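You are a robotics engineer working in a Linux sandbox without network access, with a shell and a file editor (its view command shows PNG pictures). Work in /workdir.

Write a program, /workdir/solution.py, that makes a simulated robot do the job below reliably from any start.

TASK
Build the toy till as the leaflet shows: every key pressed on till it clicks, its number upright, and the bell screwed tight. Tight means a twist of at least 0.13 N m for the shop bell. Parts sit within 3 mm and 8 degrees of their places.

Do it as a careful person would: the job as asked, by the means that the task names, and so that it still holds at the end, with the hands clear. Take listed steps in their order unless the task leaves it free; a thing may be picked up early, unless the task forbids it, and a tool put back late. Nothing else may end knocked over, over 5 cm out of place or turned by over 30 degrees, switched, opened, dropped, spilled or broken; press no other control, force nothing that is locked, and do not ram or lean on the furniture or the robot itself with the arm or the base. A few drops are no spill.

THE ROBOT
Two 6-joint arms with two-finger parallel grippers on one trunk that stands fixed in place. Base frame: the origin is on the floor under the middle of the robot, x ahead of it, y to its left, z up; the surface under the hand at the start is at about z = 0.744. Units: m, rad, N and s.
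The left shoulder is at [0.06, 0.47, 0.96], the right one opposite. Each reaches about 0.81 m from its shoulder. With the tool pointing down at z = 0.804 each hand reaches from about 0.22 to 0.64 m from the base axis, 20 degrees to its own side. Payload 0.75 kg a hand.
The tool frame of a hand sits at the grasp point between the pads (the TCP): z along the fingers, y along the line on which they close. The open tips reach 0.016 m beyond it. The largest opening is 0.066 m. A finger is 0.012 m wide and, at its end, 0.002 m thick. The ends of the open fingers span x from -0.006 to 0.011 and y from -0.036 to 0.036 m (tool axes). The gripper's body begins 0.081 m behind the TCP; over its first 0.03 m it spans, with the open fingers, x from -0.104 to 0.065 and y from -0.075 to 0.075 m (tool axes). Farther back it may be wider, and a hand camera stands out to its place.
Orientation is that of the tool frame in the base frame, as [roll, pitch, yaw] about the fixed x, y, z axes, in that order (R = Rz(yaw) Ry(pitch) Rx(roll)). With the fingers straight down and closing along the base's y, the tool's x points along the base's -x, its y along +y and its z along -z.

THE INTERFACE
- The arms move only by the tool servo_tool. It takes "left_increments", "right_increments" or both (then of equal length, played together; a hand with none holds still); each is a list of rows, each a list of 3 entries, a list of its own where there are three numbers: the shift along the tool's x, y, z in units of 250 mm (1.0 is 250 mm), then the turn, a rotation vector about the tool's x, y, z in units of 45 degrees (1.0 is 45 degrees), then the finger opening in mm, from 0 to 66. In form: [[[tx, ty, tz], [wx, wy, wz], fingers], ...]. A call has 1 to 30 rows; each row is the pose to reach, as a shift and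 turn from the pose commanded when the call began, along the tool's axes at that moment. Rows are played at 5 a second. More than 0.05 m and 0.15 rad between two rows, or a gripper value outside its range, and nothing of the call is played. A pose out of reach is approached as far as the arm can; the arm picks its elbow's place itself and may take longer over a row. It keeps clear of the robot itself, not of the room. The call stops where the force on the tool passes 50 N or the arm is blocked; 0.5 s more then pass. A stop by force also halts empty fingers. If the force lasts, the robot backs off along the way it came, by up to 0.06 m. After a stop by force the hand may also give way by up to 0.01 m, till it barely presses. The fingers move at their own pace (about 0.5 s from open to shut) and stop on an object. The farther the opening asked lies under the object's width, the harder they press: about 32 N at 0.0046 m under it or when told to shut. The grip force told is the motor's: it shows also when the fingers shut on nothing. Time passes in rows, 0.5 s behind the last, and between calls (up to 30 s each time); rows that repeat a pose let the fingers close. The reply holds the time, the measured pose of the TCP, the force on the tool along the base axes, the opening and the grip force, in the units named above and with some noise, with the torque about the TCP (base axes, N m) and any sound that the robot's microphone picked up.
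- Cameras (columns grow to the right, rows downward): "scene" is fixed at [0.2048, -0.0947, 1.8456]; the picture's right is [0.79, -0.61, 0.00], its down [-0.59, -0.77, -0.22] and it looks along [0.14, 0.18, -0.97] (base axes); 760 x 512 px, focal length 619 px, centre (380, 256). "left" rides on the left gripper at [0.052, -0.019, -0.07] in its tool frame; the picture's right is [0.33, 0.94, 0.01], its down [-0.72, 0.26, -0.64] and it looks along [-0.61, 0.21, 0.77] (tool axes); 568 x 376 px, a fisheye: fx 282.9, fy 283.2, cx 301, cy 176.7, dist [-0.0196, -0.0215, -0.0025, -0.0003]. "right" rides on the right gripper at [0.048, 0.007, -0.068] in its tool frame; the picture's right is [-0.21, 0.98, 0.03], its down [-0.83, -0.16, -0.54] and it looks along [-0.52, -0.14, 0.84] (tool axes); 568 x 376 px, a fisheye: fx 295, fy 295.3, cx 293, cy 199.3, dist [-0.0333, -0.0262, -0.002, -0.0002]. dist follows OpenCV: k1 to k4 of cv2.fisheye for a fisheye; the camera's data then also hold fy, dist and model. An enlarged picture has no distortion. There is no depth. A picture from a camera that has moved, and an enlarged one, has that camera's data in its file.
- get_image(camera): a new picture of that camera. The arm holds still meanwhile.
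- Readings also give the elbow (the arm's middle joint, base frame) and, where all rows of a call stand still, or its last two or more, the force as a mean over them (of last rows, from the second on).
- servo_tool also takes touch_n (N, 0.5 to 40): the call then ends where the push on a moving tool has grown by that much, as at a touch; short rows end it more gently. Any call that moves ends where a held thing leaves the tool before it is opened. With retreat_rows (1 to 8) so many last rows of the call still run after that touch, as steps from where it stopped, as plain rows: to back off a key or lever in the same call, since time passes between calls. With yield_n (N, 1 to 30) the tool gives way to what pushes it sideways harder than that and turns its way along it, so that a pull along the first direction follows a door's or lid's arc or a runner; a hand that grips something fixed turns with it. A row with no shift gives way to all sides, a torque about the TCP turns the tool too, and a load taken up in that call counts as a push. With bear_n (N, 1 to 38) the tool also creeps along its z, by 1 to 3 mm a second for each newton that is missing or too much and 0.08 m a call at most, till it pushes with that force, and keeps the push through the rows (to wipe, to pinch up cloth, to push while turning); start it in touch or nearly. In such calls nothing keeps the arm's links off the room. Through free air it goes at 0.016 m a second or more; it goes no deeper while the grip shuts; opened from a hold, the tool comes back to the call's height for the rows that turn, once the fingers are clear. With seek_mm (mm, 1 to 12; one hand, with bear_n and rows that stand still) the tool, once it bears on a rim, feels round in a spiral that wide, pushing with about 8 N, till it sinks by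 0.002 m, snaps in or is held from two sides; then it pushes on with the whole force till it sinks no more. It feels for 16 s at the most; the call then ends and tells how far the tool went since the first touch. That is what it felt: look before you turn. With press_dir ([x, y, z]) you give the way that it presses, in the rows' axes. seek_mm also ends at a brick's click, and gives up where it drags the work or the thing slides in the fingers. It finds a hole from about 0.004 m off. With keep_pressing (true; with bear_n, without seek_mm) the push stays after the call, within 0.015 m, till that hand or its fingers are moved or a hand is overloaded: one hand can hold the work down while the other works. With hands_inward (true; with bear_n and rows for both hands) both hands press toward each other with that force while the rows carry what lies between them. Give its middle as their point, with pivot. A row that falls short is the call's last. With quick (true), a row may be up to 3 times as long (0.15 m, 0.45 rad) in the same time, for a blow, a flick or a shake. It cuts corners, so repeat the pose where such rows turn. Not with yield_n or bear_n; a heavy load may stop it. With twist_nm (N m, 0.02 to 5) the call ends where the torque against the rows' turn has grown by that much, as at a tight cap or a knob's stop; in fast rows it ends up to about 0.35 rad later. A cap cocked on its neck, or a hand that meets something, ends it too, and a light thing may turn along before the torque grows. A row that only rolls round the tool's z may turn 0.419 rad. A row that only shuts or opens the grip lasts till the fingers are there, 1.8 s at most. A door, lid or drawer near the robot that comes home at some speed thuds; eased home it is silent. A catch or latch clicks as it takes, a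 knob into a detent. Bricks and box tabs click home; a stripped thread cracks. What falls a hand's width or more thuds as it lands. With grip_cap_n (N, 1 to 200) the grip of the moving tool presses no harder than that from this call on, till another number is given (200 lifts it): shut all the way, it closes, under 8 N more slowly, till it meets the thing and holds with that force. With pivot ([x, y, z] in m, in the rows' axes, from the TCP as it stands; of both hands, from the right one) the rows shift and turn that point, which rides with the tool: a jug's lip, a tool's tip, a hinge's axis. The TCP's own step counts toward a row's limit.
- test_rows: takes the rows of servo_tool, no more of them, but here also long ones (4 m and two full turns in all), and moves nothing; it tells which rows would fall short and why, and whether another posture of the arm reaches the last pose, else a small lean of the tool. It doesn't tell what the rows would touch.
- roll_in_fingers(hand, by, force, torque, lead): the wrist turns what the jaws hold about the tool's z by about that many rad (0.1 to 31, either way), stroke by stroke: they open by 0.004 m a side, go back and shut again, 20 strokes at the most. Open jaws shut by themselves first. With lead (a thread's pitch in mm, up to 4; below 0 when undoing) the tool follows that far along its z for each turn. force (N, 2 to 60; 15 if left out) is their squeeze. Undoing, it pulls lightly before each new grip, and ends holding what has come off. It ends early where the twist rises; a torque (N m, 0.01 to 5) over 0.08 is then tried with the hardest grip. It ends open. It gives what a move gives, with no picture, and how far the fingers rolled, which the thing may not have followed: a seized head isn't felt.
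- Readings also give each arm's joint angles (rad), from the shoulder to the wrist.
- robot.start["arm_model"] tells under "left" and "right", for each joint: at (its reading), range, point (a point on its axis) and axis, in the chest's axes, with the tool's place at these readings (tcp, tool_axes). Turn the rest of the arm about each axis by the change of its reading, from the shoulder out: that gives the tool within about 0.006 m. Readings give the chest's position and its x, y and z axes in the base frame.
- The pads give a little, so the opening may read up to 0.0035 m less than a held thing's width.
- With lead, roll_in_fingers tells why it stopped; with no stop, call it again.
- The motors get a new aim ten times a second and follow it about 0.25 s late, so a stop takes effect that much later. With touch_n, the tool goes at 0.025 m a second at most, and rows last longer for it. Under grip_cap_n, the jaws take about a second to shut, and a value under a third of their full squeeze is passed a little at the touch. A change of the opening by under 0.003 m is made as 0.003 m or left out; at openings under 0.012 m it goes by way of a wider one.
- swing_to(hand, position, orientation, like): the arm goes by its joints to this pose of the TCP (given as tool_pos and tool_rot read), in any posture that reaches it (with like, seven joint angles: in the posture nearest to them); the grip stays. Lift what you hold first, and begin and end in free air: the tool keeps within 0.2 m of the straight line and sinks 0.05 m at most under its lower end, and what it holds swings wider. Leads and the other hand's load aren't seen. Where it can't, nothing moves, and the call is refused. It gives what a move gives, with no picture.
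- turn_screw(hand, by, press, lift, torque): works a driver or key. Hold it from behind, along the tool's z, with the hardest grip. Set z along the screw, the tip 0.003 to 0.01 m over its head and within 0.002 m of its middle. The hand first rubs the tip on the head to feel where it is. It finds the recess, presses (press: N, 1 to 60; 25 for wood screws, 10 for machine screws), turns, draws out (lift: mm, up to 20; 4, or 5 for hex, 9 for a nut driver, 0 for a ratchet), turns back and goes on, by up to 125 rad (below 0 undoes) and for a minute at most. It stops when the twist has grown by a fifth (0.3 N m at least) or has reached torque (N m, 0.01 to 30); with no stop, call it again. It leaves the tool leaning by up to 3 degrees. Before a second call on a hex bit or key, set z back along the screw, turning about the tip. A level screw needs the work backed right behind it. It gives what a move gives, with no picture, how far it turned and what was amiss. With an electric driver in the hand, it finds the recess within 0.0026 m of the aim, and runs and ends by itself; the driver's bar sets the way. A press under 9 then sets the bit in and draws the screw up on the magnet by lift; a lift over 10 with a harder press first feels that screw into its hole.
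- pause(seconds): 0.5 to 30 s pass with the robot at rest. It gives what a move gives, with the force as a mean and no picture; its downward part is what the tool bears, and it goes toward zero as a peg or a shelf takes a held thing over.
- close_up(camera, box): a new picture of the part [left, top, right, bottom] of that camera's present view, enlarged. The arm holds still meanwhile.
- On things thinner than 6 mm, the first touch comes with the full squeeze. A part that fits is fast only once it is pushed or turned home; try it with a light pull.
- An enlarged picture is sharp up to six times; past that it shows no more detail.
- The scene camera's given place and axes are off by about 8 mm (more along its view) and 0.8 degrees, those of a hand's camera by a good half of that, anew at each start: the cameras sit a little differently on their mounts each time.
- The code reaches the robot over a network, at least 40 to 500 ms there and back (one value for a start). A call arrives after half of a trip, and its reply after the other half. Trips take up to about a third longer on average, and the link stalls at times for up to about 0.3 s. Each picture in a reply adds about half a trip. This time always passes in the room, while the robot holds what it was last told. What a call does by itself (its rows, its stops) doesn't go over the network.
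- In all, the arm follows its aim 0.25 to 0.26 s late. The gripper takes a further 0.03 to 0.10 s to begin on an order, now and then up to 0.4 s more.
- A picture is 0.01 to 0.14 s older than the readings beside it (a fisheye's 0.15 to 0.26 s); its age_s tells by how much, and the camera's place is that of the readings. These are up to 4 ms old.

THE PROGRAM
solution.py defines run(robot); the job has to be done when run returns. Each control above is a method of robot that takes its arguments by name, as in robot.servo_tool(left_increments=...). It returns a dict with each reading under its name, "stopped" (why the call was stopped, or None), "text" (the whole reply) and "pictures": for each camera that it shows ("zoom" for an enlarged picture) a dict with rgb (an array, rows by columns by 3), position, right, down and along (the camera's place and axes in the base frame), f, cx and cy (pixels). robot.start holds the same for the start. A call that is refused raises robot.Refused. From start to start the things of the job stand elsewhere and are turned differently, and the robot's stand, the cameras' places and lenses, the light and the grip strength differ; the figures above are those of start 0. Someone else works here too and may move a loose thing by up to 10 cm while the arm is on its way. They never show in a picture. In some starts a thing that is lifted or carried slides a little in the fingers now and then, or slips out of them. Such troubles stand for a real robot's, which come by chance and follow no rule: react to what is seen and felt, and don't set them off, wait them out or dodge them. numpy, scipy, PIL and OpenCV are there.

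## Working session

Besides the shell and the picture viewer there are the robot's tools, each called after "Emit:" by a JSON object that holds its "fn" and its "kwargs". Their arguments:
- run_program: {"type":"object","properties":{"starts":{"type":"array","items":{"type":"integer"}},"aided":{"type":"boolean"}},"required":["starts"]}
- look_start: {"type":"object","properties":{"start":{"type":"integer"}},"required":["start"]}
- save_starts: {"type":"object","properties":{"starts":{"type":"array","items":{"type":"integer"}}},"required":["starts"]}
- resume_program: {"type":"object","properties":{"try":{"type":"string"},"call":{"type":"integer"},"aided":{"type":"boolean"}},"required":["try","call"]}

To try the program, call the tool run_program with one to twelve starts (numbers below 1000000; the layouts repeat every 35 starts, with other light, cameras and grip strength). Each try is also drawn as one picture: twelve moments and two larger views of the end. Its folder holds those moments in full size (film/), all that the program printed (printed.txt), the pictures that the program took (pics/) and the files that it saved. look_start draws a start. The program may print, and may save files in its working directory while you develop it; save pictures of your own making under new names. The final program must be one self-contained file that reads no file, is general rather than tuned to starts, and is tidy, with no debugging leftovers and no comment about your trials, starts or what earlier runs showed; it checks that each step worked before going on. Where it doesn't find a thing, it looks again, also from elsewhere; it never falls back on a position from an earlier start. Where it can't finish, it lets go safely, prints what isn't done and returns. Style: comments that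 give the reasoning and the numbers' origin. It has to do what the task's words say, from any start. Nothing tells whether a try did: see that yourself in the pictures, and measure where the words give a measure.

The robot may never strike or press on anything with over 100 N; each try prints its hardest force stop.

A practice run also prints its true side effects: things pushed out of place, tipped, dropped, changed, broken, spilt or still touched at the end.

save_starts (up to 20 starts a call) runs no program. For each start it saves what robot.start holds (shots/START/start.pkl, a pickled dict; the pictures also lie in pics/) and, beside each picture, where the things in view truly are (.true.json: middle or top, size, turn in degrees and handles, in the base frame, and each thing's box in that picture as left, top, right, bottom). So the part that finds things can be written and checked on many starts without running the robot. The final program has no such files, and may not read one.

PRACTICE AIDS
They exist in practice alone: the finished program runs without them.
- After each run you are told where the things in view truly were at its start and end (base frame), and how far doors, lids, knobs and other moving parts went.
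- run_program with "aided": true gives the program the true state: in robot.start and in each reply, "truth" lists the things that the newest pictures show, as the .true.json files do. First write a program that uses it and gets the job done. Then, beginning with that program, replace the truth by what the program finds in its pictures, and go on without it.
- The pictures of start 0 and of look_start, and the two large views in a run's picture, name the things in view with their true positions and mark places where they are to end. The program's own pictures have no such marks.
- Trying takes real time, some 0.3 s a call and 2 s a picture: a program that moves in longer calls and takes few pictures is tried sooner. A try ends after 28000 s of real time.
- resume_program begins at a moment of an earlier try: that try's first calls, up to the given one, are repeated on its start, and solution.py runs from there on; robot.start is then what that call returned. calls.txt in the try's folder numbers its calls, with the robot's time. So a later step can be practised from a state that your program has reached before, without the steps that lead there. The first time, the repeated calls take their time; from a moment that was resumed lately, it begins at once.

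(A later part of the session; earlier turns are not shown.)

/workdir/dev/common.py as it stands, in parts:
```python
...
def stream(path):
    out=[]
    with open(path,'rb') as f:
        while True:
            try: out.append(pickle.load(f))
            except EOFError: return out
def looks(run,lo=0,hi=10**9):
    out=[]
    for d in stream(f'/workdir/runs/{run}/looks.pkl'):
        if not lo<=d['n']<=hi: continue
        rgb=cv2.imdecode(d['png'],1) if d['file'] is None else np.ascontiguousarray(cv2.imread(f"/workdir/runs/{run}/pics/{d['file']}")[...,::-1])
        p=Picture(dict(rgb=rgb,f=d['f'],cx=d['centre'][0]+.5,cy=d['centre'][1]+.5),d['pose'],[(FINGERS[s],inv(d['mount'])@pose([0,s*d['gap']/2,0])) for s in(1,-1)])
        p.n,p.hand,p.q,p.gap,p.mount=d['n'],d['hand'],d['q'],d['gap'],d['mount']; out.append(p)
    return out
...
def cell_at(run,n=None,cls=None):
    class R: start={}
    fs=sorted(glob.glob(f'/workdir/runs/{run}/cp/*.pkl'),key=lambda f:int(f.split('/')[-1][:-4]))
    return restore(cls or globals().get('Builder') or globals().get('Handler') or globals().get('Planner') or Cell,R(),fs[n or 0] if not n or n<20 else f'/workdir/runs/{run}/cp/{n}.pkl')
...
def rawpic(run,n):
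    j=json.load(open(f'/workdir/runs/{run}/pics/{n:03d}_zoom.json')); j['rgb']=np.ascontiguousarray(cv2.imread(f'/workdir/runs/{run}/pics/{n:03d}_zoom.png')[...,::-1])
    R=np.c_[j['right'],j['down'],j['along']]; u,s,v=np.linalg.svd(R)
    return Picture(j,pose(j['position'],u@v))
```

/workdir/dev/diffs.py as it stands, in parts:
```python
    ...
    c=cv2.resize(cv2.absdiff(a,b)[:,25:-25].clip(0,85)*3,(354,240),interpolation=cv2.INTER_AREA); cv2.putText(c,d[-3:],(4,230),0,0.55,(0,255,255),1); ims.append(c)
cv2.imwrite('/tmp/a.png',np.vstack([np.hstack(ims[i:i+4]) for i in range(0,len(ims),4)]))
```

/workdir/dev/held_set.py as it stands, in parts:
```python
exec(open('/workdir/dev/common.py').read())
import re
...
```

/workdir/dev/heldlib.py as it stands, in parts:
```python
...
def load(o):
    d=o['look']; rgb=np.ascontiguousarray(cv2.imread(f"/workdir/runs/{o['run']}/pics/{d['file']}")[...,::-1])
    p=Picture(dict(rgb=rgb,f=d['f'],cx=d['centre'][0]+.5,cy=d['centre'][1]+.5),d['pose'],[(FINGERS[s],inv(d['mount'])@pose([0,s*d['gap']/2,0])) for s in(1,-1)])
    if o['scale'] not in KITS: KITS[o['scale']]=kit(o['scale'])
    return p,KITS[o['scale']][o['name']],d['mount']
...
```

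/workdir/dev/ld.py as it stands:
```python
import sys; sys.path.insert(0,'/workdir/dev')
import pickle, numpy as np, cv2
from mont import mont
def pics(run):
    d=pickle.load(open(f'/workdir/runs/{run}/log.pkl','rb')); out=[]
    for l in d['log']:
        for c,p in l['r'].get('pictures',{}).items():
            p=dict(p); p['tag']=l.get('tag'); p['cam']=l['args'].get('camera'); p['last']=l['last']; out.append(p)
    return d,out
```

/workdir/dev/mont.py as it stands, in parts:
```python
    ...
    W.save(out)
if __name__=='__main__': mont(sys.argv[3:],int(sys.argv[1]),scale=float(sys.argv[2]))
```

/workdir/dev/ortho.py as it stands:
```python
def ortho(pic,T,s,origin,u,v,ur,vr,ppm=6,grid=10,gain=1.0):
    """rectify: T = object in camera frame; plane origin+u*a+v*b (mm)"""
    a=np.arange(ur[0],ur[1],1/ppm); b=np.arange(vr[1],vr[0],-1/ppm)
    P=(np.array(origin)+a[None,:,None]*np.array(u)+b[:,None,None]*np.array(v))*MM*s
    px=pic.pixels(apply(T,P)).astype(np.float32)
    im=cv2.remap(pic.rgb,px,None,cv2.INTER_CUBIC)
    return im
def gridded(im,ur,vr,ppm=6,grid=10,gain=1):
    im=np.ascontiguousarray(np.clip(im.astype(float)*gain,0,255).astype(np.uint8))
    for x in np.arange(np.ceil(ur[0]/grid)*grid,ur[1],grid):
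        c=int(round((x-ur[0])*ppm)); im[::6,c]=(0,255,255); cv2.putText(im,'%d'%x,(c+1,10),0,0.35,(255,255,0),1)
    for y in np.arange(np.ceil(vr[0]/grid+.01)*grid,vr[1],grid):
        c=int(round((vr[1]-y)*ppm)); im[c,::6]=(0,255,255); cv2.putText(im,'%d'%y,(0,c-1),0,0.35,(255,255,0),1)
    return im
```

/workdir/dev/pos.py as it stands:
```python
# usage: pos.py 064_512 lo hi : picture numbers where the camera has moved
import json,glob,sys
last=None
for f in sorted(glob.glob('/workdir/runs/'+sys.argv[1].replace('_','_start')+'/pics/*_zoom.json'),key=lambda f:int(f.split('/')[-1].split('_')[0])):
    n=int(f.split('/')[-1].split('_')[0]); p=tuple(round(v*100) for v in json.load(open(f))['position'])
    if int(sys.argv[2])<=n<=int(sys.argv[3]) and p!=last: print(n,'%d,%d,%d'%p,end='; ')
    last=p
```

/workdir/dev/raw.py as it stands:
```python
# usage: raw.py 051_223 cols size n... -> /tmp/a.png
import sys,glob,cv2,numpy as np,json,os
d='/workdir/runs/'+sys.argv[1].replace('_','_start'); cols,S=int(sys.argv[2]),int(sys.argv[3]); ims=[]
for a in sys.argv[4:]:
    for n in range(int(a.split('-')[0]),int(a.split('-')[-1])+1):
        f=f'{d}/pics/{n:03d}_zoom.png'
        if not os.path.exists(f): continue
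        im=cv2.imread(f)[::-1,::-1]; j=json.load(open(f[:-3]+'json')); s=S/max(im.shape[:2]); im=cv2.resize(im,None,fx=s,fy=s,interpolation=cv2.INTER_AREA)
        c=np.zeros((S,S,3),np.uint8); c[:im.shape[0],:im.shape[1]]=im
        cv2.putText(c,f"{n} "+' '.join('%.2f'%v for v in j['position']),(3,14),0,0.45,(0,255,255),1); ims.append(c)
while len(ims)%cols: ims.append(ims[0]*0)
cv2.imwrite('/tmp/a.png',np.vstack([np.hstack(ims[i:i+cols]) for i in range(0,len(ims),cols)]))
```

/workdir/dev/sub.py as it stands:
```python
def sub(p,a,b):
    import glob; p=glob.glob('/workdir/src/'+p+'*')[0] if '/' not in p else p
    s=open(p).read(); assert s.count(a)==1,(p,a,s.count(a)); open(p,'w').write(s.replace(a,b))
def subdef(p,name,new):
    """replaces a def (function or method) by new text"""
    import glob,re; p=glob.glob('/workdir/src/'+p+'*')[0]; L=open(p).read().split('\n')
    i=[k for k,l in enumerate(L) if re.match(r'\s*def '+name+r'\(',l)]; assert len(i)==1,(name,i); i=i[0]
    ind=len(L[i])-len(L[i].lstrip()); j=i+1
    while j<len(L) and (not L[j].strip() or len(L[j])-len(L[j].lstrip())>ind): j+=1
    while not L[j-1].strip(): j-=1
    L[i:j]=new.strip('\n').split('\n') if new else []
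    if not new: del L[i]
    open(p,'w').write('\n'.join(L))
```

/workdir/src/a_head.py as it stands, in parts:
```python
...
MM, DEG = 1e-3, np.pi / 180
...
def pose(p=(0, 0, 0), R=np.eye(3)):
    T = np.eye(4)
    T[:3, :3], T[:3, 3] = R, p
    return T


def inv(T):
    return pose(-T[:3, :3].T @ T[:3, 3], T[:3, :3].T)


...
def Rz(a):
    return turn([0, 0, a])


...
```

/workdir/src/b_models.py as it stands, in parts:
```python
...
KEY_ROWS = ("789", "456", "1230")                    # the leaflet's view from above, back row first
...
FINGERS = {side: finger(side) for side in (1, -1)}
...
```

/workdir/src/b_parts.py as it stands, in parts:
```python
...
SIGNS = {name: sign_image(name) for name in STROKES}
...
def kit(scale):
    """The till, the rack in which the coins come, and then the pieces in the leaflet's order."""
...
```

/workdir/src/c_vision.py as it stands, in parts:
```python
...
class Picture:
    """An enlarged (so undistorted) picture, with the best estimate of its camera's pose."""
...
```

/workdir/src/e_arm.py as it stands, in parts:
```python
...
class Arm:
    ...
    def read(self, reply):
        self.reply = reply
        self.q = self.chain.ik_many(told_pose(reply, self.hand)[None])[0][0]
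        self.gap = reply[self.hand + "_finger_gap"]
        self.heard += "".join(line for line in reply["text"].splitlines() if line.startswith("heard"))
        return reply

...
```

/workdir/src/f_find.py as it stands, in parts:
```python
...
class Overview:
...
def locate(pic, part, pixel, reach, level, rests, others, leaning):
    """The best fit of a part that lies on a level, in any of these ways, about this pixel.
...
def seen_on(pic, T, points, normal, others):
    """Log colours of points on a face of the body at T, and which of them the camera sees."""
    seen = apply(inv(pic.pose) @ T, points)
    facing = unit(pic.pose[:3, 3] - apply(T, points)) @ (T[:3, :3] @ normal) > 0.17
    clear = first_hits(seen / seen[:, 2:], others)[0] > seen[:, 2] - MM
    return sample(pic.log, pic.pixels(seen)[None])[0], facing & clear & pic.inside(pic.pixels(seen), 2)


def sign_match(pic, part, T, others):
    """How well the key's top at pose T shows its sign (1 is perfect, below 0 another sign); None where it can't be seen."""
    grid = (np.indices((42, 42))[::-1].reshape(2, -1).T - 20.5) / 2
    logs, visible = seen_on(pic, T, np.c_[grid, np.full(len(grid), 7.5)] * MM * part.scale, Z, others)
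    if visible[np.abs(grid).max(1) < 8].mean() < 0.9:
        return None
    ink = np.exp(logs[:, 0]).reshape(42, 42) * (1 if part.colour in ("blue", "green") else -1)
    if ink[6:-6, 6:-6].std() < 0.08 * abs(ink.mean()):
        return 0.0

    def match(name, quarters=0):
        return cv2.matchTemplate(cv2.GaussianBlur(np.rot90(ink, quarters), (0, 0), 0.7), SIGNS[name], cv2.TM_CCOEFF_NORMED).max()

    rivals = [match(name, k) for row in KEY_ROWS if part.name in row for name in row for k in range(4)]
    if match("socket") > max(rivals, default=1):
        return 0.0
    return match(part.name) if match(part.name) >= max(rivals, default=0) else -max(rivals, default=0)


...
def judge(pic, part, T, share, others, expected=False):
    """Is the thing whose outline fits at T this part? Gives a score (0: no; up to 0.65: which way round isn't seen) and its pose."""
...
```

```bash
cd /workdir && cat > /tmp/t.py <<'E'
exec(open('/workdir/dev/common.py').read())
import re,os
# collect the rectified tops of all judged keys in recent dev runs
out=[]
for run in sorted(os.path.basename(d) for p in sys.argv[2:] for d in glob.glob(f'/workdir/runs/{p}_start*')):
    if not os.path.exists(f'/workdir/runs/{run}/looks.pkl'): continue
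    c=cell_at(run); L={}
    for l in open(f'/workdir/runs/{run}/notes.txt'):
        m=re.match(r'#(\d+) \S+ judge (\d|total) <(\S+) (\S+) (\S+) y(\S+) t(\S+)> (\S+) (\S+) (\S+)',l)
        if m and float(m[7])<5 and float(m[10])>0.4: L.setdefault(int(m[1]),(m[2],pose(np.array([m[3],m[4],m[5]],float)*MM,Rz(float(m[6])*DEG)),float(m[8])))
    for d in stream(f'/workdir/runs/{run}/looks.pkl'):
        if d['n'] not in L: continue
        rgb=cv2.imdecode(d['png'],1) if d['file'] is None else np.ascontiguousarray(cv2.imread(f"/workdir/runs/{run}/pics/{d['file']}")[...,::-1])
        pic=Picture(dict(rgb=rgb,f=d['f'],cx=d['centre'][0]+.5,cy=d['centre'][1]+.5),d['pose'],[(FINGERS[s],inv(d['mount'])@pose([0,s*d['gap']/2,0])) for s in(1,-1)])
        name,T,share=L[d['n']]; part=c.parts[name]
        grid = (np.indices((42, 42))[::-1].reshape(2, -1).T - 20.5) / 2
        logs, visible = seen_on(pic, T, np.c_[grid, np.full(len(grid), 7.5)] * MM * part.scale, Z, pic.fingers)
        if visible[np.abs(grid).max(1) < 8].mean() >= 0.9: out.append((run,d['n'],name,part.colour,share,np.float32(logs.reshape(42,42,3))))
pickle.dump(out,open(sys.argv[1],'wb')); print(len(out))
E
(OMP_NUM_THREADS=1 python3 /tmp/t.py /tmp/tops1.pkl 061 063 057 056 047 045 > /tmp/o1 2>&1 & OMP_NUM_THREADS=1 python3 /tmp/t.py /tmp/tops2.pkl 060 054 053 048 046 > /tmp/o2 2>&1; wait; cat /tmp/o1 /tmp/o2)
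cat > /tmp/u.py <<'E'
exec(open('/workdir/dev/common.py').read())
A=pickle.load(open('/tmp/tops1.pkl','rb'))+pickle.load(open('/tmp/tops2.pkl','rb'))
def plain(logs,colour): return np.exp(logs[...,0])*(1 if colour in('blue','green') else -1)
def best(ink,name):
    row=[r for r in KEY_ROWS if name in r]; names=list(row[0]) if row else [name]
    m=sorted(((cv2.matchTemplate(cv2.GaussianBlur(np.rot90(ink,k),(0,0),.7),SIGNS[n],cv2.TM_CCOEFF_NORMED).max(),n,k) for n in names for k in range(4 if row else 1)),reverse=True)
    return m[0],m[1][0] if row else 0
if __name__=='__main__':
    R=[best(plain(a[5],a[3]),a[2]) for a in A]
    s=np.array([r[0][0] for r in R]); print(np.histogram(s,np.arange(0,1.01,.05))[0])
    idx=[i for i in np.argsort(s) if .55<s[i]<.86]; print(len(idx)); idx=idx[::max(1,len(idx)//120)][:135]
    ims=[]
    for i in idx:
        im=cv2.resize(np.uint8(np.clip(np.exp(A[i][5])-20,0,255))[::-1,:,::-1],(100,100)); cv2.putText(im,'%d %s'%(100*s[i],R[i][0][1][:1]),(1,11),0,.4,(0,0,255),1); ims.append(im)
    while len(ims)%15: ims.append(ims[0]*0)
    cv2.imwrite('/tmp/a.png',np.vstack([np.hstack(ims[i:i+15]) for i in range(0,len(ims),15)]))
E
OMP_NUM_THREADS=1 python3 /tmp/u.py
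```

```text
1587
1497
[  22   58   61   79   87   71   43   22   17    2    3    8    5    6    8    3   12  315  572 1667]
45
```

View /tmp/a.png

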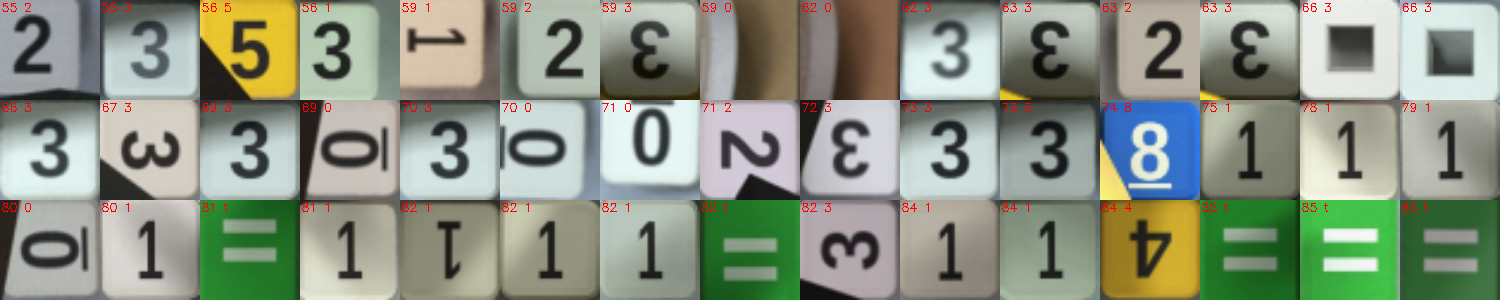

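```bash
cd /workdir && cat > /tmp/v.py <<'E'
__name__='x'; exec(open('/tmp/u.py').read())
R=[best(plain(a[5],a[3]),a[2]) for a in A]; s=np.array([r[0][0] for r in R])
def flat(logs,colour,k):
    sign=1 if colour in('blue','green') else -1
    return sign*np.exp(sign*cv2.morphologyEx(sign*logs[...,0],cv2.MORPH_TOPHAT,np.ones((k,k))))
for k in (9,13,21):
    Q=[best(flat(a[5],a[3],k),a[2]) for a in A]; t=np.array([q[0][0] for q in Q]); good=s>.85
    print(k,np.histogram(t,np.arange(0,1.01,.05))[0],'changed',sum(R[i][0][1:]!=Q[i][0][1:] for i in np.flatnonzero(good)),'margin',np.percentile([R[i][0][0]-R[i][1] for i in np.flatnonzero(good)],[0,1]).round(3)*100,np.percentile([Q[i][0][0]-Q[i][1] for i in np.flatnonzero(good)],[0,1]).round(3)*100,'min',t[good].min())
    if k==13:
        idx=[i for i in np.argsort(t) if t[i]>.5 and (s[i]<.86 or t[i]<.83)][:135]; ims=[]
        for i in idx:
            im=cv2.resize(np.uint8(np.clip(np.exp(A[i][5])-20,0,255))[::-1,:,::-1],(100,100)); cv2.putText(im,'%d>%d %s/%d'%(100*s[i],100*t[i],Q[i][0][1][:1],Q[i][0][2]),(1,11),0,.4,(0,0,255),1); ims.append(im)
        while len(ims)%15: ims.append(ims[0]*0)
        cv2.imwrite('/tmp/a.png',np.vstack([np.hstack(ims[i:i+15]) for i in range(0,len(ims),15)]))
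E
OMP_NUM_THREADS=1 python3 /tmp/v.py
```

```text
9 [  20   29   40   75   98   81   62   45   16    8    1    0    5    4    2    0    2  293  578 1713] changed 0 margin [4.6 6. ] [4.5 5.9] min 0.85737824
13 [  34   22   45   55   80   85   68   54   15    8    6    2    4    4    2    1    3  291  510 1781] changed 0 margin [4.6 6. ] [4.9 6.1] min 0.8572169
21 [  33   33   55   70   78   82   42   29   13    8    7    3    4    4    5    1    6  294  511 1768] changed 0 margin [4.6 6. ] [4.7 6.1] min 0.85774004
```

View /tmp/a.png

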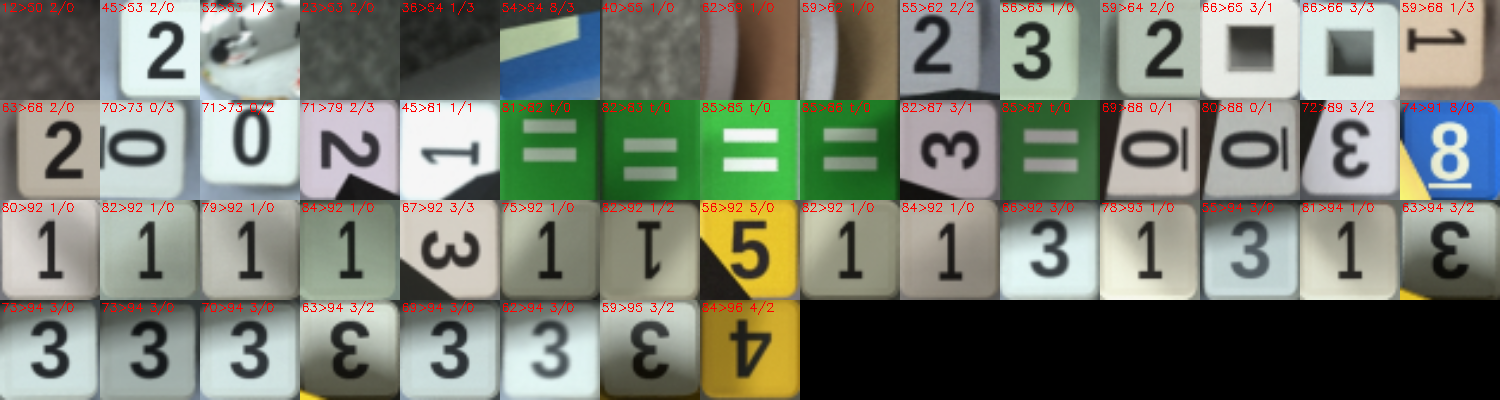

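```bash
cd /workdir && python3 - <<'E'
exec(open('dev/sub.py').read())
sub('f_find','''    ink = np.exp(logs[:, 0]).reshape(42, 42) * (1 if part.colour in ("blue", "green") else -1)
''','''    # Signs are light on blue and green, else dark. What is wider than the socket (21 px are 10.5 mm) is a shadow, and is divided out.
    sense = 1 if part.colour in ("blue", "green") else -1
    ink = sense * np.exp(sense * cv2.morphologyEx(sense * logs[:, 0].reshape(42, 42), cv2.MORPH_TOPHAT, np.ones((21, 21))))
''')
E
cat > /tmp/v2.py <<'E'
__name__='x'; exec(open('/tmp/u.py').read())
R=[best(plain(a[5],a[3]),a[2]) for a in A]; s=np.array([r[0][0] for r in R])
def flat(logs,colour,k):
    sign=1 if colour in('blue','green') else -1
    return sign*np.exp(sign*cv2.morphologyEx(sign*logs[...,0],cv2.MORPH_TOPHAT,np.ones((k,k))))
sock=lambda ink:cv2.matchTemplate(cv2.GaussianBlur(ink,(0,0),.7),SIGNS['socket'],cv2.TM_CCOEFF_NORMED).max()
con=lambda ink:ink[6:-6, 6:-6].std()/abs(ink.mean())
print([ '%d>%d(%d>%d)'%(100*s[i],100*best(flat(A[i][5],A[i][3],21),A[i][2])[0][0],100*sock(plain(A[i][5],A[i][3])),100*sock(flat(A[i][5],A[i][3],21))) for i in np.argsort(s) if .55<s[i]<.85])
g=np.flatnonzero(s>.85); print('contrast',min(con(plain(A[i][5],A[i][3])) for i in g),min(con(flat(A[i][5],A[i][3],21)) for i in g))
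parts=kit(0.935); part=parts['3']
for n in (756,763,765):
    pic=rawpic('064_start512',n); T,share=locate(pic,part,pic.size/2,0.01,.734,part.rests[:1],[],False); print(n,judge(pic,part,T,share,[],True)[0])
E
OMP_NUM_THREADS=1 python3 /tmp/v2.py; python3 dev/pos.py 064_513 180 420; echo; python3 dev/pos.py 064_511 780 960
```

```text
['55>55(24>25)', '55>83(21>42)', '56>79(29>43)', '56>59(31>35)', '59>60(20>21)', '59>59(32>32)', '59>94(34>51)', '59>63(51>51)', '62>61(49>48)', '62>86(24>44)', '63>82(36>45)', '63>64(34>34)', '63>86(36>48)', '66>65(97>97)', '66>66(96>96)', '66>87(28>45)', '67>68(33>33)', '69>89(29>46)', '69>69(44>44)', '70>88(30>46)', '70>71(52>53)', '71>71(53>53)', '71>71(31>31)', '72>74(34>37)', '73>89(33>47)', '73>90(34>48)', '74>73(49>48)', '75>92(35>30)', '78>93(39>36)', '79>91(36>34)', '80>80(48>49)', '80>90(38>35)', '81>82(65>66)', '81>94(40>38)', '82>92(36>31)', '82>92(36>31)', '82>92(37>34)', '82>83(65>66)', '82>82(46>46)', '84>92(36>32)', '84>91(33>36)', '84>96(60>68)']
contrast 0.148051 0.14805405
756 0.8691776990890503
763 0.91329425573349
765 0.881635308265686
181 44,-52,112; 185 52,-51,110; 190 52,-34,110; 195 44,-32,112; 204 26,-33,112; 209 27,-13,112; 211 39,-18,111; 214 49,-20,108; 218 41,-20,111; 222 30,47,105; 229 48,47,105; 236 57,46,104; 245 53,29,103; 255 45,27,105; 262 26,27,105; 268 24,8,105; 275 40,10,104; 281 50,13,101; 288 27,-57,104; 295 45,-57,104; 304 39,30,88; 309 39,29,88; 311 30,27,88; 320 25,26,88; 326 25,25,88; 329 38,30,88; 337 24,21,88; 344 25,21,88; 346 35,48,88; 349 35,48,91; 351 24,21,88; 360 34,3,106; 362 24,21,88; 370 38,40,88; 378 29,11,88; 386 39,53,88; 389 39,53,91; 391 29,11,88; 399 34,3,106; 402 29,11,89; 407 29,11,88; 409 31,36,88; 418 34,10,88; 
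780 44,1,89; 783 44,1,87; 797 44,1,91; 801 36,27,88; 809 49,1,92; 812 49,1,90; 821 49,2,93; 826 29,22,86; 835 40,7,90; 838 40,6,88; 847 40,7,92; 851 34,53,87; 862 52,5,92; 866 52,5,90; 873 52,5,91; 882 52,5,89; 884 52,5,92; 887 34,53,87; 896 33,9,110; 900 35,60,86; 906 35,60,85; 910 45,5,91; 913 45,5,89; 922 45,5,92; 926 58,22,84; 931 58,23,83; 934 41,23,84; 943 33,17,86; 948 33,18,86; 950 43,12,90; 954 43,12,88; 
```

```bash
cd /workdir && python3 dev/raw.py 064_513 6 260 346 349 350 386 389 390 && cp /tmp/a.png /tmp/b.png && python3 dev/raw.py 064_511 6 260 851-912 && python3 -c "
import cv2,numpy as np; cv2.imwrite('/tmp/a.png',np.vstack([cv2.imread('/tmp/b.png'),cv2.imread('/tmp/a.png')]))"; ls runs/064_start513/pics | awk -F_ '$1>=345 && $1<=392' | grep png | tr '\n' ' '
```

```text
346_zoom.png 347_zoom.png 349_zoom.png 351_zoom.png 352_zoom.png 360_zoom.png 362_zoom.png 367_zoom.png 370_zoom.png 371_zoom.png 378_zoom.png 383_zoom.png 386_zoom.png 387_zoom.png 389_zoom.png 391_zoom.png 392_zoom.png 
```

View /tmp/a.png

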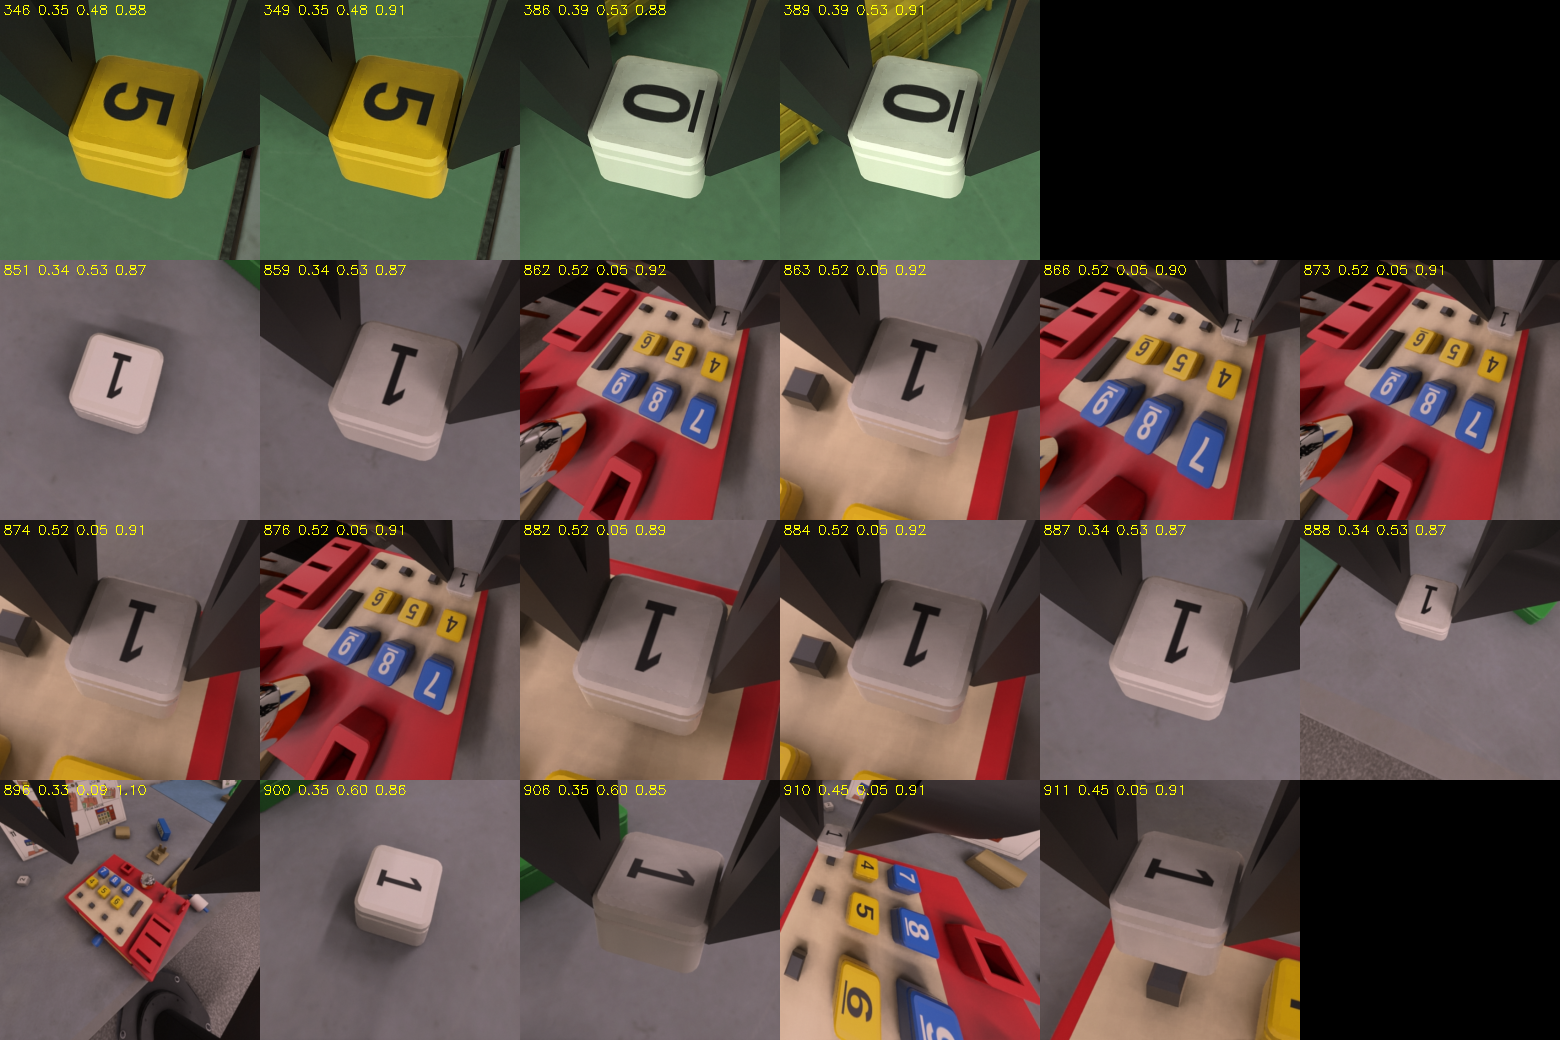

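```bash
cd /workdir && python3 dev/final.py && cp solution.py old/final_065.py && grep -n "TOPHAT" -B4 -A4 solution.py
```

```text
2464 lines; longest 146
1041-    if visible[np.abs(grid).max(1) < 8].mean() < 0.9:
1042-        return None
1043-    # Signs are light on blue and green, else dark. What is wider than the socket (21 px are 10.5 mm) is a shadow, and is divided out.
1044-    sense = 1 if part.colour in ("blue", "green") else -1
1045:    ink = sense * np.exp(sense * cv2.morphologyEx(sense * logs[:, 0].reshape(42, 42), cv2.MORPH_TOPHAT, np.ones((21, 21))))
1046-    if ink[6:-6, 6:-6].std() < 0.08 * abs(ink.mean()):
1047-        return 0.0
1048-
1049-    def match(name, quarters=0):
```

Emit:
{"fn": "run_program", "kwargs": {"starts": [515,516,517,518,519,520,521,547]}}

```text
start 515: the program ran to its end; ended at 1463 s after 1030 calls; force stops 0; side effects: none; picture: runs/065_start515/film.png
truly, at the start (base frame, m): till body middle [0.537, 0.008, 0.782], turned -74.0 degrees; cash insert middle [0.538, 0.337, 0.758], turned -166.0 degrees; display post middle [0.337, -0.198, 0.775], turned -105.0 degrees; price display middle [0.606, -0.438, 0.761], turned -19.0 degrees; paper roll middle [0.541, -0.348, 0.757], turned -80.0 degrees; gold play coin middle [0.401, -0.287, 0.762], turned 105.0 degrees; silver play coin middle [0.428, -0.385, 0.76], turned 105.0 degrees; brown play coin middle [0.415, -0.337, 0.758], turned 105.0 degrees; number five key middle [0.298, 0.055, 0.748], turned 36.0 degrees; number seven key middle [0.56, 0.213, 0.748], turned 101.0 degrees; number two key middle [0.302, 0.133, 0.748], turned 37.0 degrees; number nine key middle [0.373, -0.024, 0.748], turned -113.0 degrees; number one key middle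 [0.437, 0.147, 0.748], turned -108.0 degrees; number zero key middle [0.326, 0.103, 0.748], turned -149.0 degrees; number eight key middle [0.324, 0.0, 0.748], turned -127.0 degrees; number three key middle [0.36, 0.197, 0.748], turned 28.0 degrees
truly, at the end (base frame, m): till body middle [0.408, 0.03, 0.782], turned -166.0 degrees; cash insert middle [0.399, 0.066, 0.764], turned -166.0 degrees; display post middle [0.474, -0.02, 0.83], turned -76.0 degrees; price display middle [0.474, -0.019, 0.873], turned -166.0 degrees; paper roll middle [0.342, -0.045, 0.815], turned 15.0 degrees; gold play coin middle [0.322, 0.012, 0.812], turned 14.0 degrees; silver play coin middle [0.315, 0.043, 0.81], turned 14.0 degrees; brown play coin middle [0.307, 0.075, 0.807], turned -165.0 degrees; number five key middle [0.452, 0.065, 0.802], turned -166.0 degrees; number seven key middle [0.499, 0.037, 0.802], turned -165.0 degrees; number two key middle [0.442, 0.103, 0.802], turned -166.0 degrees; number nine key middle [0.424, 0.018, 0.802], turned -166.0 degrees; number one key middle [0.48, 0.112, 0.802], turned -166.0 degrees; number zero key middle [0.365, 0.083, 0.802], turned -165.0 degrees; number eight key middle [0.461, 0.028, 0.802], turned -166.0 degrees; number three key middle [0.405, 0.093, 0.802], turned -166.0 degrees
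bell: tightened with 0.22 N m
The till is built.

start 516: the program ran to its end; ended at 1590 s after 1013 calls; force stops 0; side effects: none; picture: runs/065_start516/film.png
truly, at the start (base frame, m): till body middle [0.548, -0.081, 0.769], turned -103.0 degrees; cash insert middle [0.601, 0.227, 0.748], turned -10.0 degrees; display post middle [0.5, -0.471, 0.764], turned -6.0 degrees; price display middle [0.604, -0.412, 0.751], turned -91.0 degrees; paper roll middle [0.408, -0.167, 0.747], turned 42.0 degrees; gold play coin middle [0.414, -0.284, 0.752], turned 99.0 degrees; silver play coin middle [0.428, -0.375, 0.75], turned -78.0 degrees; brown play coin middle [0.421, -0.33, 0.748], turned 99.0 degrees; number seven key middle [0.496, 0.125, 0.738], turned 74.0 degrees; number two key middle [0.474, 0.271, 0.738], turned -157.0 degrees; number nine key middle [0.295, 0.417, 0.738], turned -93.0 degrees; number one key middle [0.349, 0.031, 0.738], turned 59.0 degrees; number zero key middle [0.426, -0.034, 0.738], turned -17.0 degrees; number eight key middle [0.314, -0.076, 0.738], turned 162.0 degrees; number three key middle [0.462, 0.157, 0.738], turned 114.0 degrees; number six key middle [0.386, 0.156, 0.738], turned 0.0 degrees
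truly, at the end (base frame, m): till body middle [0.407, -0.008, 0.769], turned -166.0 degrees; cash insert middle [0.399, 0.026, 0.754], turned -166.0 degrees; display post middle [0.467, -0.053, 0.814], turned 15.0 degrees; price display middle [0.467, -0.053, 0.853], turned -166.0 degrees; paper roll middle [0.346, -0.076, 0.8], turned 15.0 degrees; gold play coin middle [0.329, -0.023, 0.797], turned -166.0 degrees; silver play coin middle [0.321, 0.005, 0.795], turned 15.0 degrees; brown play coin middle [0.315, 0.034, 0.793], turned -166.0 degrees; number five key middle [0.447, 0.025, 0.788], turned -166.0 degrees; number seven key middle [0.49, -0.001, 0.788], turned -166.0 degrees; number two key middle [0.438, 0.059, 0.788], turned -166.0 degrees; number nine key middle [0.422, -0.018, 0.788], turned -166.0 degrees; number one key middle [0.473, 0.068, 0.788], turned -166.0 degrees; number zero key middle [0.368, 0.041, 0.788], turned -166.0 degrees; number eight key middle [0.456, -0.009, 0.788], turned -166.0 degrees; number three key middle [0.404, 0.05, 0.788], turned -166.0 degrees
bell: tightened with 0.25 N m
The till is built.

start 517: the program ran to its end; ended at 1381 s after 983 calls; force stops 0; side effects: none; picture: runs/065_start517/film.png
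truly, at the start (base frame, m): till body middle [0.48, -0.068, 0.768], turned -80.0 degrees; cash insert middle [0.565, 0.237, 0.747], turned -78.0 degrees; display post middle [0.509, -0.57, 0.762], turned 29.0 degrees; price display middle [0.287, -0.284, 0.749], turned 74.0 degrees; paper roll middle [0.26, -0.085, 0.745], turned -74.0 degrees; gold play coin middle [0.369, -0.243, 0.75], turned -93.0 degrees; silver play coin middle [0.368, -0.335, 0.748], turned 89.0 degrees; brown play coin middle [0.369, -0.29, 0.746], turned 89.0 degrees; number five key middle [0.422, 0.125, 0.737], turned -125.0 degrees; number seven key middle [0.356, -0.041, 0.737], turned -167.0 degrees; number two key middle [0.584, 0.1, 0.737], turned 15.0 degrees; number nine key middle [0.351, 0.217, 0.737], turned 143.0 degrees; number one key middle [0.315, 0.421, 0.737], turned -31.0 degrees; number zero key middle [0.417, 0.082, 0.737], turned 6.0 degrees; number eight key middle [0.265, 0.201, 0.737], turned -165.0 degrees; number three key middle [0.247, 0.355, 0.737], turned -128.0 degrees
truly, at the end (base frame, m): till body middle [0.374, 0.015, 0.768], turned -165.0 degrees; cash insert middle [0.366, 0.048, 0.752], turned -165.0 degrees; display post middle [0.434, -0.03, 0.812], turned 15.0 degrees; price display middle [0.434, -0.03, 0.851], turned -165.0 degrees; paper roll middle [0.314, -0.053, 0.798], turned -165.0 degrees; gold play coin middle [0.298, 0.0, 0.795], turned 14.0 degrees; silver play coin middle [0.291, 0.028, 0.793], turned -165.0 degrees; brown play coin middle [0.282, 0.056, 0.791], turned -165.0 degrees; number five key middle [0.414, 0.047, 0.786], turned -165.0 degrees; number seven key middle [0.456, 0.022, 0.786], turned -166.0 degrees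; number two key middle [0.405, 0.081, 0.786], turned -165.0 degrees; number nine key middle [0.388, 0.005, 0.786], turned -166.0 degrees; number one key middle [0.439, 0.09, 0.786], turned -166.0 degrees; number zero key middle [0.335, 0.063, 0.786], turned -165.0 degrees; number eight key middle [0.422, 0.013, 0.786], turned -165.0 degrees; number three key middle [0.371, 0.073, 0.786], turned -165.0 degrees
bell: tightened with 0.22 N m
The till is built.

start 518: the program ran to its end; ended at 1363 s after 1065 calls; force stops 0; side effects: none; picture: runs/065_start518/film.png
truly, at the start (base frame, m): till body middle [0.534, 0.08, 0.77], turned -84.0 degrees; cash insert middle [0.529, 0.422, 0.748], turned 129.0 degrees; display post middle [0.673, 0.114, 0.764], turned 133.0 degrees; price display middle [0.584, -0.19, 0.751], turned 131.0 degrees; paper roll middle [0.343, -0.106, 0.747], turned 82.0 degrees; gold play coin middle [0.372, -0.289, 0.752], turned -92.0 degrees; silver play coin middle [0.375, -0.196, 0.75], turned -92.0 degrees; brown play coin middle [0.374, -0.243, 0.748], turned 88.0 degrees; number five key middle [0.398, 0.207, 0.739], turned -93.0 degrees; number seven key middle [0.396, 0.12, 0.739], turned 93.0 degrees; number two key middle [0.31, 0.196, 0.739], turned -95.0 degrees; number nine key middle [0.293, 0.393, 0.739], turned 5.0 degrees; number one key middle [0.568, 0.287, 0.739], turned -178.0 degrees; number zero key middle [0.32, 0.248, 0.739], turned 35.0 degrees; number eight key middle [0.434, 0.235, 0.739], turned 162.0 degrees; number three key middle [0.379, -0.014, 0.739], turned -36.0 degrees
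truly, at the end (base frame, m): till body middle [0.397, 0.018, 0.77], turned -166.0 degrees; cash insert middle [0.39, 0.052, 0.754], turned -166.0 degrees; display post middle [0.458, -0.028, 0.815], turned 104.0 degrees; price display middle [0.457, -0.027, 0.854], turned -166.0 degrees; paper roll middle [0.335, -0.051, 0.801], turned -166.0 degrees; gold play coin middle [0.321, 0.003, 0.798], turned 13.0 degrees; silver play coin middle [0.313, 0.031, 0.796], turned 14.0 degrees; brown play coin middle [0.305, 0.06, 0.794], turned -166.0 degrees; number five key middle [0.438, 0.051, 0.789], turned -166.0 degrees; number seven key middle [0.481, 0.025, 0.789], turned -166.0 degrees; number two key middle [0.429, 0.085, 0.789], turned -166.0 degrees; number nine key middle [0.412, 0.008, 0.789], turned -166.0 degrees; number one key middle [0.464, 0.094, 0.789], turned -166.0 degrees; number zero key middle [0.358, 0.068, 0.789], turned -166.0 degrees; number eight key middle [0.447, 0.016, 0.789], turned -166.0 degrees; number three key middle [0.395, 0.077, 0.789], turned -166.0 degrees
bell: tightened with 0.20 N m
The till is built.

start 519: the program ran to its end; ended at 1418 s after 1057 calls; force stops 0; side effects: none; picture: runs/065_start519/film.png
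truly, at the start (base frame, m): till body middle [0.561, -0.237, 0.776], turned -88.0 degrees; cash insert middle [0.586, -0.001, 0.753], turned 11.0 degrees; display post middle [0.623, -0.601, 0.77], turned -79.0 degrees; price display middle [0.336, -0.361, 0.756], turned -152.0 degrees; paper roll middle [0.364, -0.272, 0.751], turned 143.0 degrees; gold play coin middle [0.354, -0.54, 0.757], turned 76.0 degrees; silver play coin middle [0.377, -0.442, 0.755], turned 76.0 degrees; brown play coin middle [0.365, -0.492, 0.753], turned 76.0 degrees; number five key middle [0.423, 0.063, 0.743], turned 25.0 degrees; number seven key middle [0.404, -0.214, 0.743], turned 60.0 degrees; number two key middle [0.427, -0.33, 0.743], turned -64.0 degrees; number nine key middle [0.359, -0.162, 0.743], turned -20.0 degrees; number one key middle [0.377, 0.215, 0.743], turned 118.0 degrees; number zero key middle [0.315, -0.108, 0.743], turned 46.0 degrees; number eight key middle [0.532, 0.179, 0.743], turned -147.0 degrees; number three key middle [0.404, -0.038, 0.743], turned -66.0 degrees
truly, at the end (base frame, m): till body middle [0.395, -0.067, 0.776], turned -167.0 degrees; cash insert middle [0.387, -0.029, 0.759], turned -166.0 degrees; display post middle [0.46, -0.117, 0.825], turned -76.0 degrees; price display middle [0.46, -0.117, 0.867], turned -166.0 degrees; paper roll middle [0.327, -0.141, 0.809], turned -166.0 degrees; gold play coin middle [0.309, -0.083, 0.806], turned -167.0 degrees; silver play coin middle [0.304, -0.051, 0.804], turned -167.0 degrees; brown play coin middle [0.295, -0.02, 0.802], turned -167.0 degrees; number five key middle [0.44, -0.032, 0.796], turned -166.0 degrees; number seven key middle [0.486, -0.06, 0.796], turned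 -166.0 degrees; number two key middle [0.431, 0.006, 0.796], turned -167.0 degrees; number nine key middle [0.411, -0.078, 0.796], turned -166.0 degrees; number one key middle [0.468, 0.015, 0.796], turned -167.0 degrees; number zero key middle [0.353, -0.013, 0.796], turned -167.0 degrees; number eight key middle [0.449, -0.069, 0.796], turned -167.0 degrees; number three key middle [0.393, -0.003, 0.796], turned -166.0 degrees
bell: tightened with 0.21 N m
The till is built.

start 520: the program ran to its end; ended at 1267 s after 1004 calls; force stops 0; side effects: none; picture: runs/065_start520/film.png
truly, at the start (base frame, m): till body middle [0.424, -0.052, 0.786], turned -118.0 degrees; cash insert middle [0.471, 0.27, 0.765], turned -90.0 degrees; display post middle [0.453, -0.4, 0.78], turned 70.0 degrees; price display middle [0.439, -0.496, 0.768], turned -51.0 degrees; paper roll middle [0.276, -0.023, 0.764], turned 148.0 degrees; gold play coin middle [0.273, -0.342, 0.769], turned -100.0 degrees; silver play coin middle [0.288, -0.253, 0.767], turned -100.0 degrees; brown play coin middle [0.28, -0.299, 0.765], turned 80.0 degrees; number five key middle [0.266, 0.172, 0.756], turned 126.0 degrees; number seven key middle [0.346, 0.13, 0.756], turned 87.0 degrees; number two key middle [0.232, 0.147, 0.756], turned 28.0 degrees; number nine key middle [0.347, 0.241, 0.756], turned 109.0 degrees; number one key middle [0.627, 0.339, 0.756], turned 64.0 degrees; number zero key middle [0.41, 0.375, 0.756], turned 23.0 degrees; number eight key middle [0.675, 0.16, 0.756], turned 142.0 degrees; number three key middle [0.274, 0.112, 0.756], turned -68.0 degrees
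truly, at the end (base frame, m): till body middle [0.353, -0.009, 0.786], turned -180.0 degrees; cash insert middle [0.354, 0.025, 0.771], turned -180.0 degrees; display post middle [0.4, -0.066, 0.829], turned 90.0 degrees; price display middle [0.399, -0.066, 0.867], turned -180.0 degrees; paper roll middle [0.28, -0.059, 0.816], turned -180.0 degrees; gold play coin middle [0.276, -0.006, 0.813], turned -1.0 degrees; silver play coin middle [0.276, 0.023, 0.811], turned 1.0 degrees; brown play coin middle [0.277, 0.052, 0.809], turned 180.0 degrees; number five key middle [0.399, 0.012, 0.804], turned 180.0 degrees; number seven key middle [0.434, -0.022, 0.804], turned 180.0 degrees; number two key middle [0.399, 0.046, 0.804], turned -180.0 degrees; number nine key middle [0.365, -0.022, 0.804], turned -180.0 degrees; number one key middle [0.434, 0.046, 0.804], turned -180.0 degrees; number zero key middle [0.329, 0.046, 0.804], turned -180.0 degrees; number eight key middle [0.399, -0.022, 0.804], turned -180.0 degrees; number three key middle [0.365, 0.046, 0.804], turned -180.0 degrees
bell: tightened with 0.22 N m
The till is built.

start 521: the program ran to its end; ended at 1362 s after 964 calls; force stops 0; side effects: none; picture: runs/065_start521/film.png
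truly, at the start (base frame, m): till body middle [0.448, -0.123, 0.78], turned 153.0 degrees; cash insert middle [0.653, 0.194, 0.756], turned 6.0 degrees; display post middle [0.467, -0.267, 0.773], turned 115.0 degrees; price display middle [0.551, -0.474, 0.76], turned -120.0 degrees; paper roll middle [0.357, -0.315, 0.755], turned -94.0 degrees; gold play coin middle [0.405, -0.459, 0.76], turned 110.0 degrees; silver play coin middle [0.439, -0.552, 0.758], turned 110.0 degrees; brown play coin middle [0.422, -0.507, 0.756], turned 110.0 degrees; number five key middle [0.497, 0.14, 0.746], turned 160.0 degrees; number seven key middle [0.365, 0.209, 0.746], turned 87.0 degrees; number two key middle [0.333, 0.143, 0.746], turned 11.0 degrees; number nine key middle [0.378, 0.056, 0.746], turned -65.0 degrees; number one key middle [0.522, 0.025, 0.746], turned 24.0 degrees; number zero key middle [0.309, 0.333, 0.746], turned -54.0 degrees; number eight key middle [0.512, 0.337, 0.746], turned 145.0 degrees; number three key middle [0.451, 0.017, 0.746], turned -126.0 degrees
truly, at the end (base frame, m): till body middle [0.377, -0.017, 0.78], turned -164.0 degrees; cash insert middle [0.368, 0.019, 0.763], turned -164.0 degrees; display post middle [0.443, -0.064, 0.827], turned 106.0 degrees; price display middle [0.443, -0.064, 0.869], turned -164.0 degrees; paper roll middle [0.314, -0.091, 0.812], turned -164.0 degrees; gold play coin middle [0.296, -0.036, 0.809], turned 15.0 degrees; silver play coin middle [0.287, -0.005, 0.807], turned 16.0 degrees; brown play coin middle [0.278, 0.026, 0.805], turned 15.0 degrees; number five key middle [0.419, 0.019, 0.799], turned -164.0 degrees; number seven key middle [0.466, -0.007, 0.799], turned -164.0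 degrees; number two key middle [0.409, 0.056, 0.799], turned -164.0 degrees; number nine key middle [0.393, -0.027, 0.799], turned -165.0 degrees; number one key middle [0.445, 0.066, 0.799], turned -164.0 degrees; number zero key middle [0.334, 0.035, 0.799], turned -164.0 degrees; number eight key middle [0.43, -0.017, 0.799], turned -165.0 degrees; number three key middle [0.372, 0.046, 0.799], turned -164.0 degrees
bell: tightened with 0.21 N m
The till is built.

start 547: the program ran to its end; ended at 1154 s after 811 calls; force stops 0; side effects: none; picture: runs/065_start547/film.png
truly, at the start (base frame, m): till body middle [0.454, -0.077, 0.777], turned -176.0 degrees; cash insert middle [0.512, 0.312, 0.757], turned 10.0 degrees; display post middle [0.205, -0.135, 0.772], turned -154.0 degrees; price display middle [0.451, -0.367, 0.76], turned 86.0 degrees; paper roll middle [0.259, -0.239, 0.756], turned 91.0 degrees; gold play coin middle [0.35, -0.413, 0.76], turned 94.0 degrees; silver play coin middle [0.344, -0.327, 0.759], turned 97.0 degrees; brown play coin middle [0.347, -0.371, 0.757], turned 94.0 degrees; number five key middle [0.261, 0.359, 0.748], turned 174.0 degrees; number seven key middle [0.257, 0.292, 0.748], turned 4.0 degrees; number two key middle [0.301, 0.055, 0.748], turned 64.0 degrees; number nine key middle [0.3, -0.106, 0.748], turned 45.0 degrees; number one key middle [0.28, 0.192, 0.748], turned 130.0 degrees; number zero key middle [0.525, 0.111, 0.748], turned -103.0 degrees; number eight key middle [0.262, -0.03, 0.748], turned 141.0 degrees; number three key middle [0.217, 0.133, 0.748], turned 79.0 degrees
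truly, at the end (base frame, m): till body middle [0.387, -0.029, 0.777], turned 142.0 degrees; cash insert middle [0.408, -0.002, 0.762], turned 142.0 degrees; display post middle [0.205, -0.135, 0.772], turned -154.0 degrees; price display middle [0.451, -0.367, 0.76], turned 86.0 degrees; paper roll middle [0.259, -0.239, 0.756], turned 91.0 degrees; gold play coin middle [0.35, -0.413, 0.76], turned 94.0 degrees; silver play coin middle [0.344, -0.327, 0.759], turned 97.0 degrees; brown play coin middle [0.347, -0.371, 0.757], turned 94.0 degrees; number five key middle [0.434, -0.04, 0.795], turned 142.0 degrees; number seven key middle [0.44, -0.087, 0.795], turned 142.0 degrees; number two key middle [0.455, -0.014, 0.795], turned 142.0 degrees; number nine key middle [0.387, -0.046, 0.795], turned 142.0 degrees; number one key middle [0.481, -0.035, 0.795], turned 142.0 degrees; number zero key middle [0.401, 0.028, 0.795], turned 141.0 degrees; number eight key middle [0.413, -0.066, 0.795], turned 142.0 degrees; number three key middle [0.429, 0.007, 0.795], turned 142.0 degrees
the till is not seen where it was
bell: tightened with 0.20 N m
no hand can take the brown coin from where it lies
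no hand can take the brown coin from where it lies
no hand can take the brown coin from where it lies
no hand can take the brown coin from where it lies
no hand can take the brown coin from where it lies
Stopped: no hand can take the brown coin from where it lies. Not done: brown coin, silver coin, gold coin, roll, post, display
```

```bash
cd /workdir && python3 dev/pos.py 065_547 300 620
```

```text
302 44,17,98; 304 20,15,100; 306 38,26,101; 308 32,27,101; 310 24,30,101; 312 36,31,100; 315 42,34,98; 319 42,-15,90; 330 32,-7,90; 335 54,25,89; 345 34,23,85; 348 34,21,85; 353 34,20,85; 358 34,19,85; 361 34,17,85; 364 35,15,85; 370 35,15,90; 373 34,22,88; 381 35,15,89; 386 26,-20,88; 393 31,-3,92; 395 31,-3,90; 402 32,-3,94; 406 28,-16,100; 410 41,-6,91; 426 41,-6,89; 463 40,-6,88; 487 38,-2,93; 494 29,-9,111; 496 19,-15,102; 501 40,-6,92; 532 40,-6,93; 542 35,31,83; 552 37,-4,86; 555 37,-4,84; 564 37,-4,88; 569 41,-45,88; 578 39,-3,91; 581 39,-3,89; 587 39,-3,93; 591 45,-26,88; 600 36,-1,91; 604 36,0,89; 614 36,-1,93; 620 41,32,84; 
```

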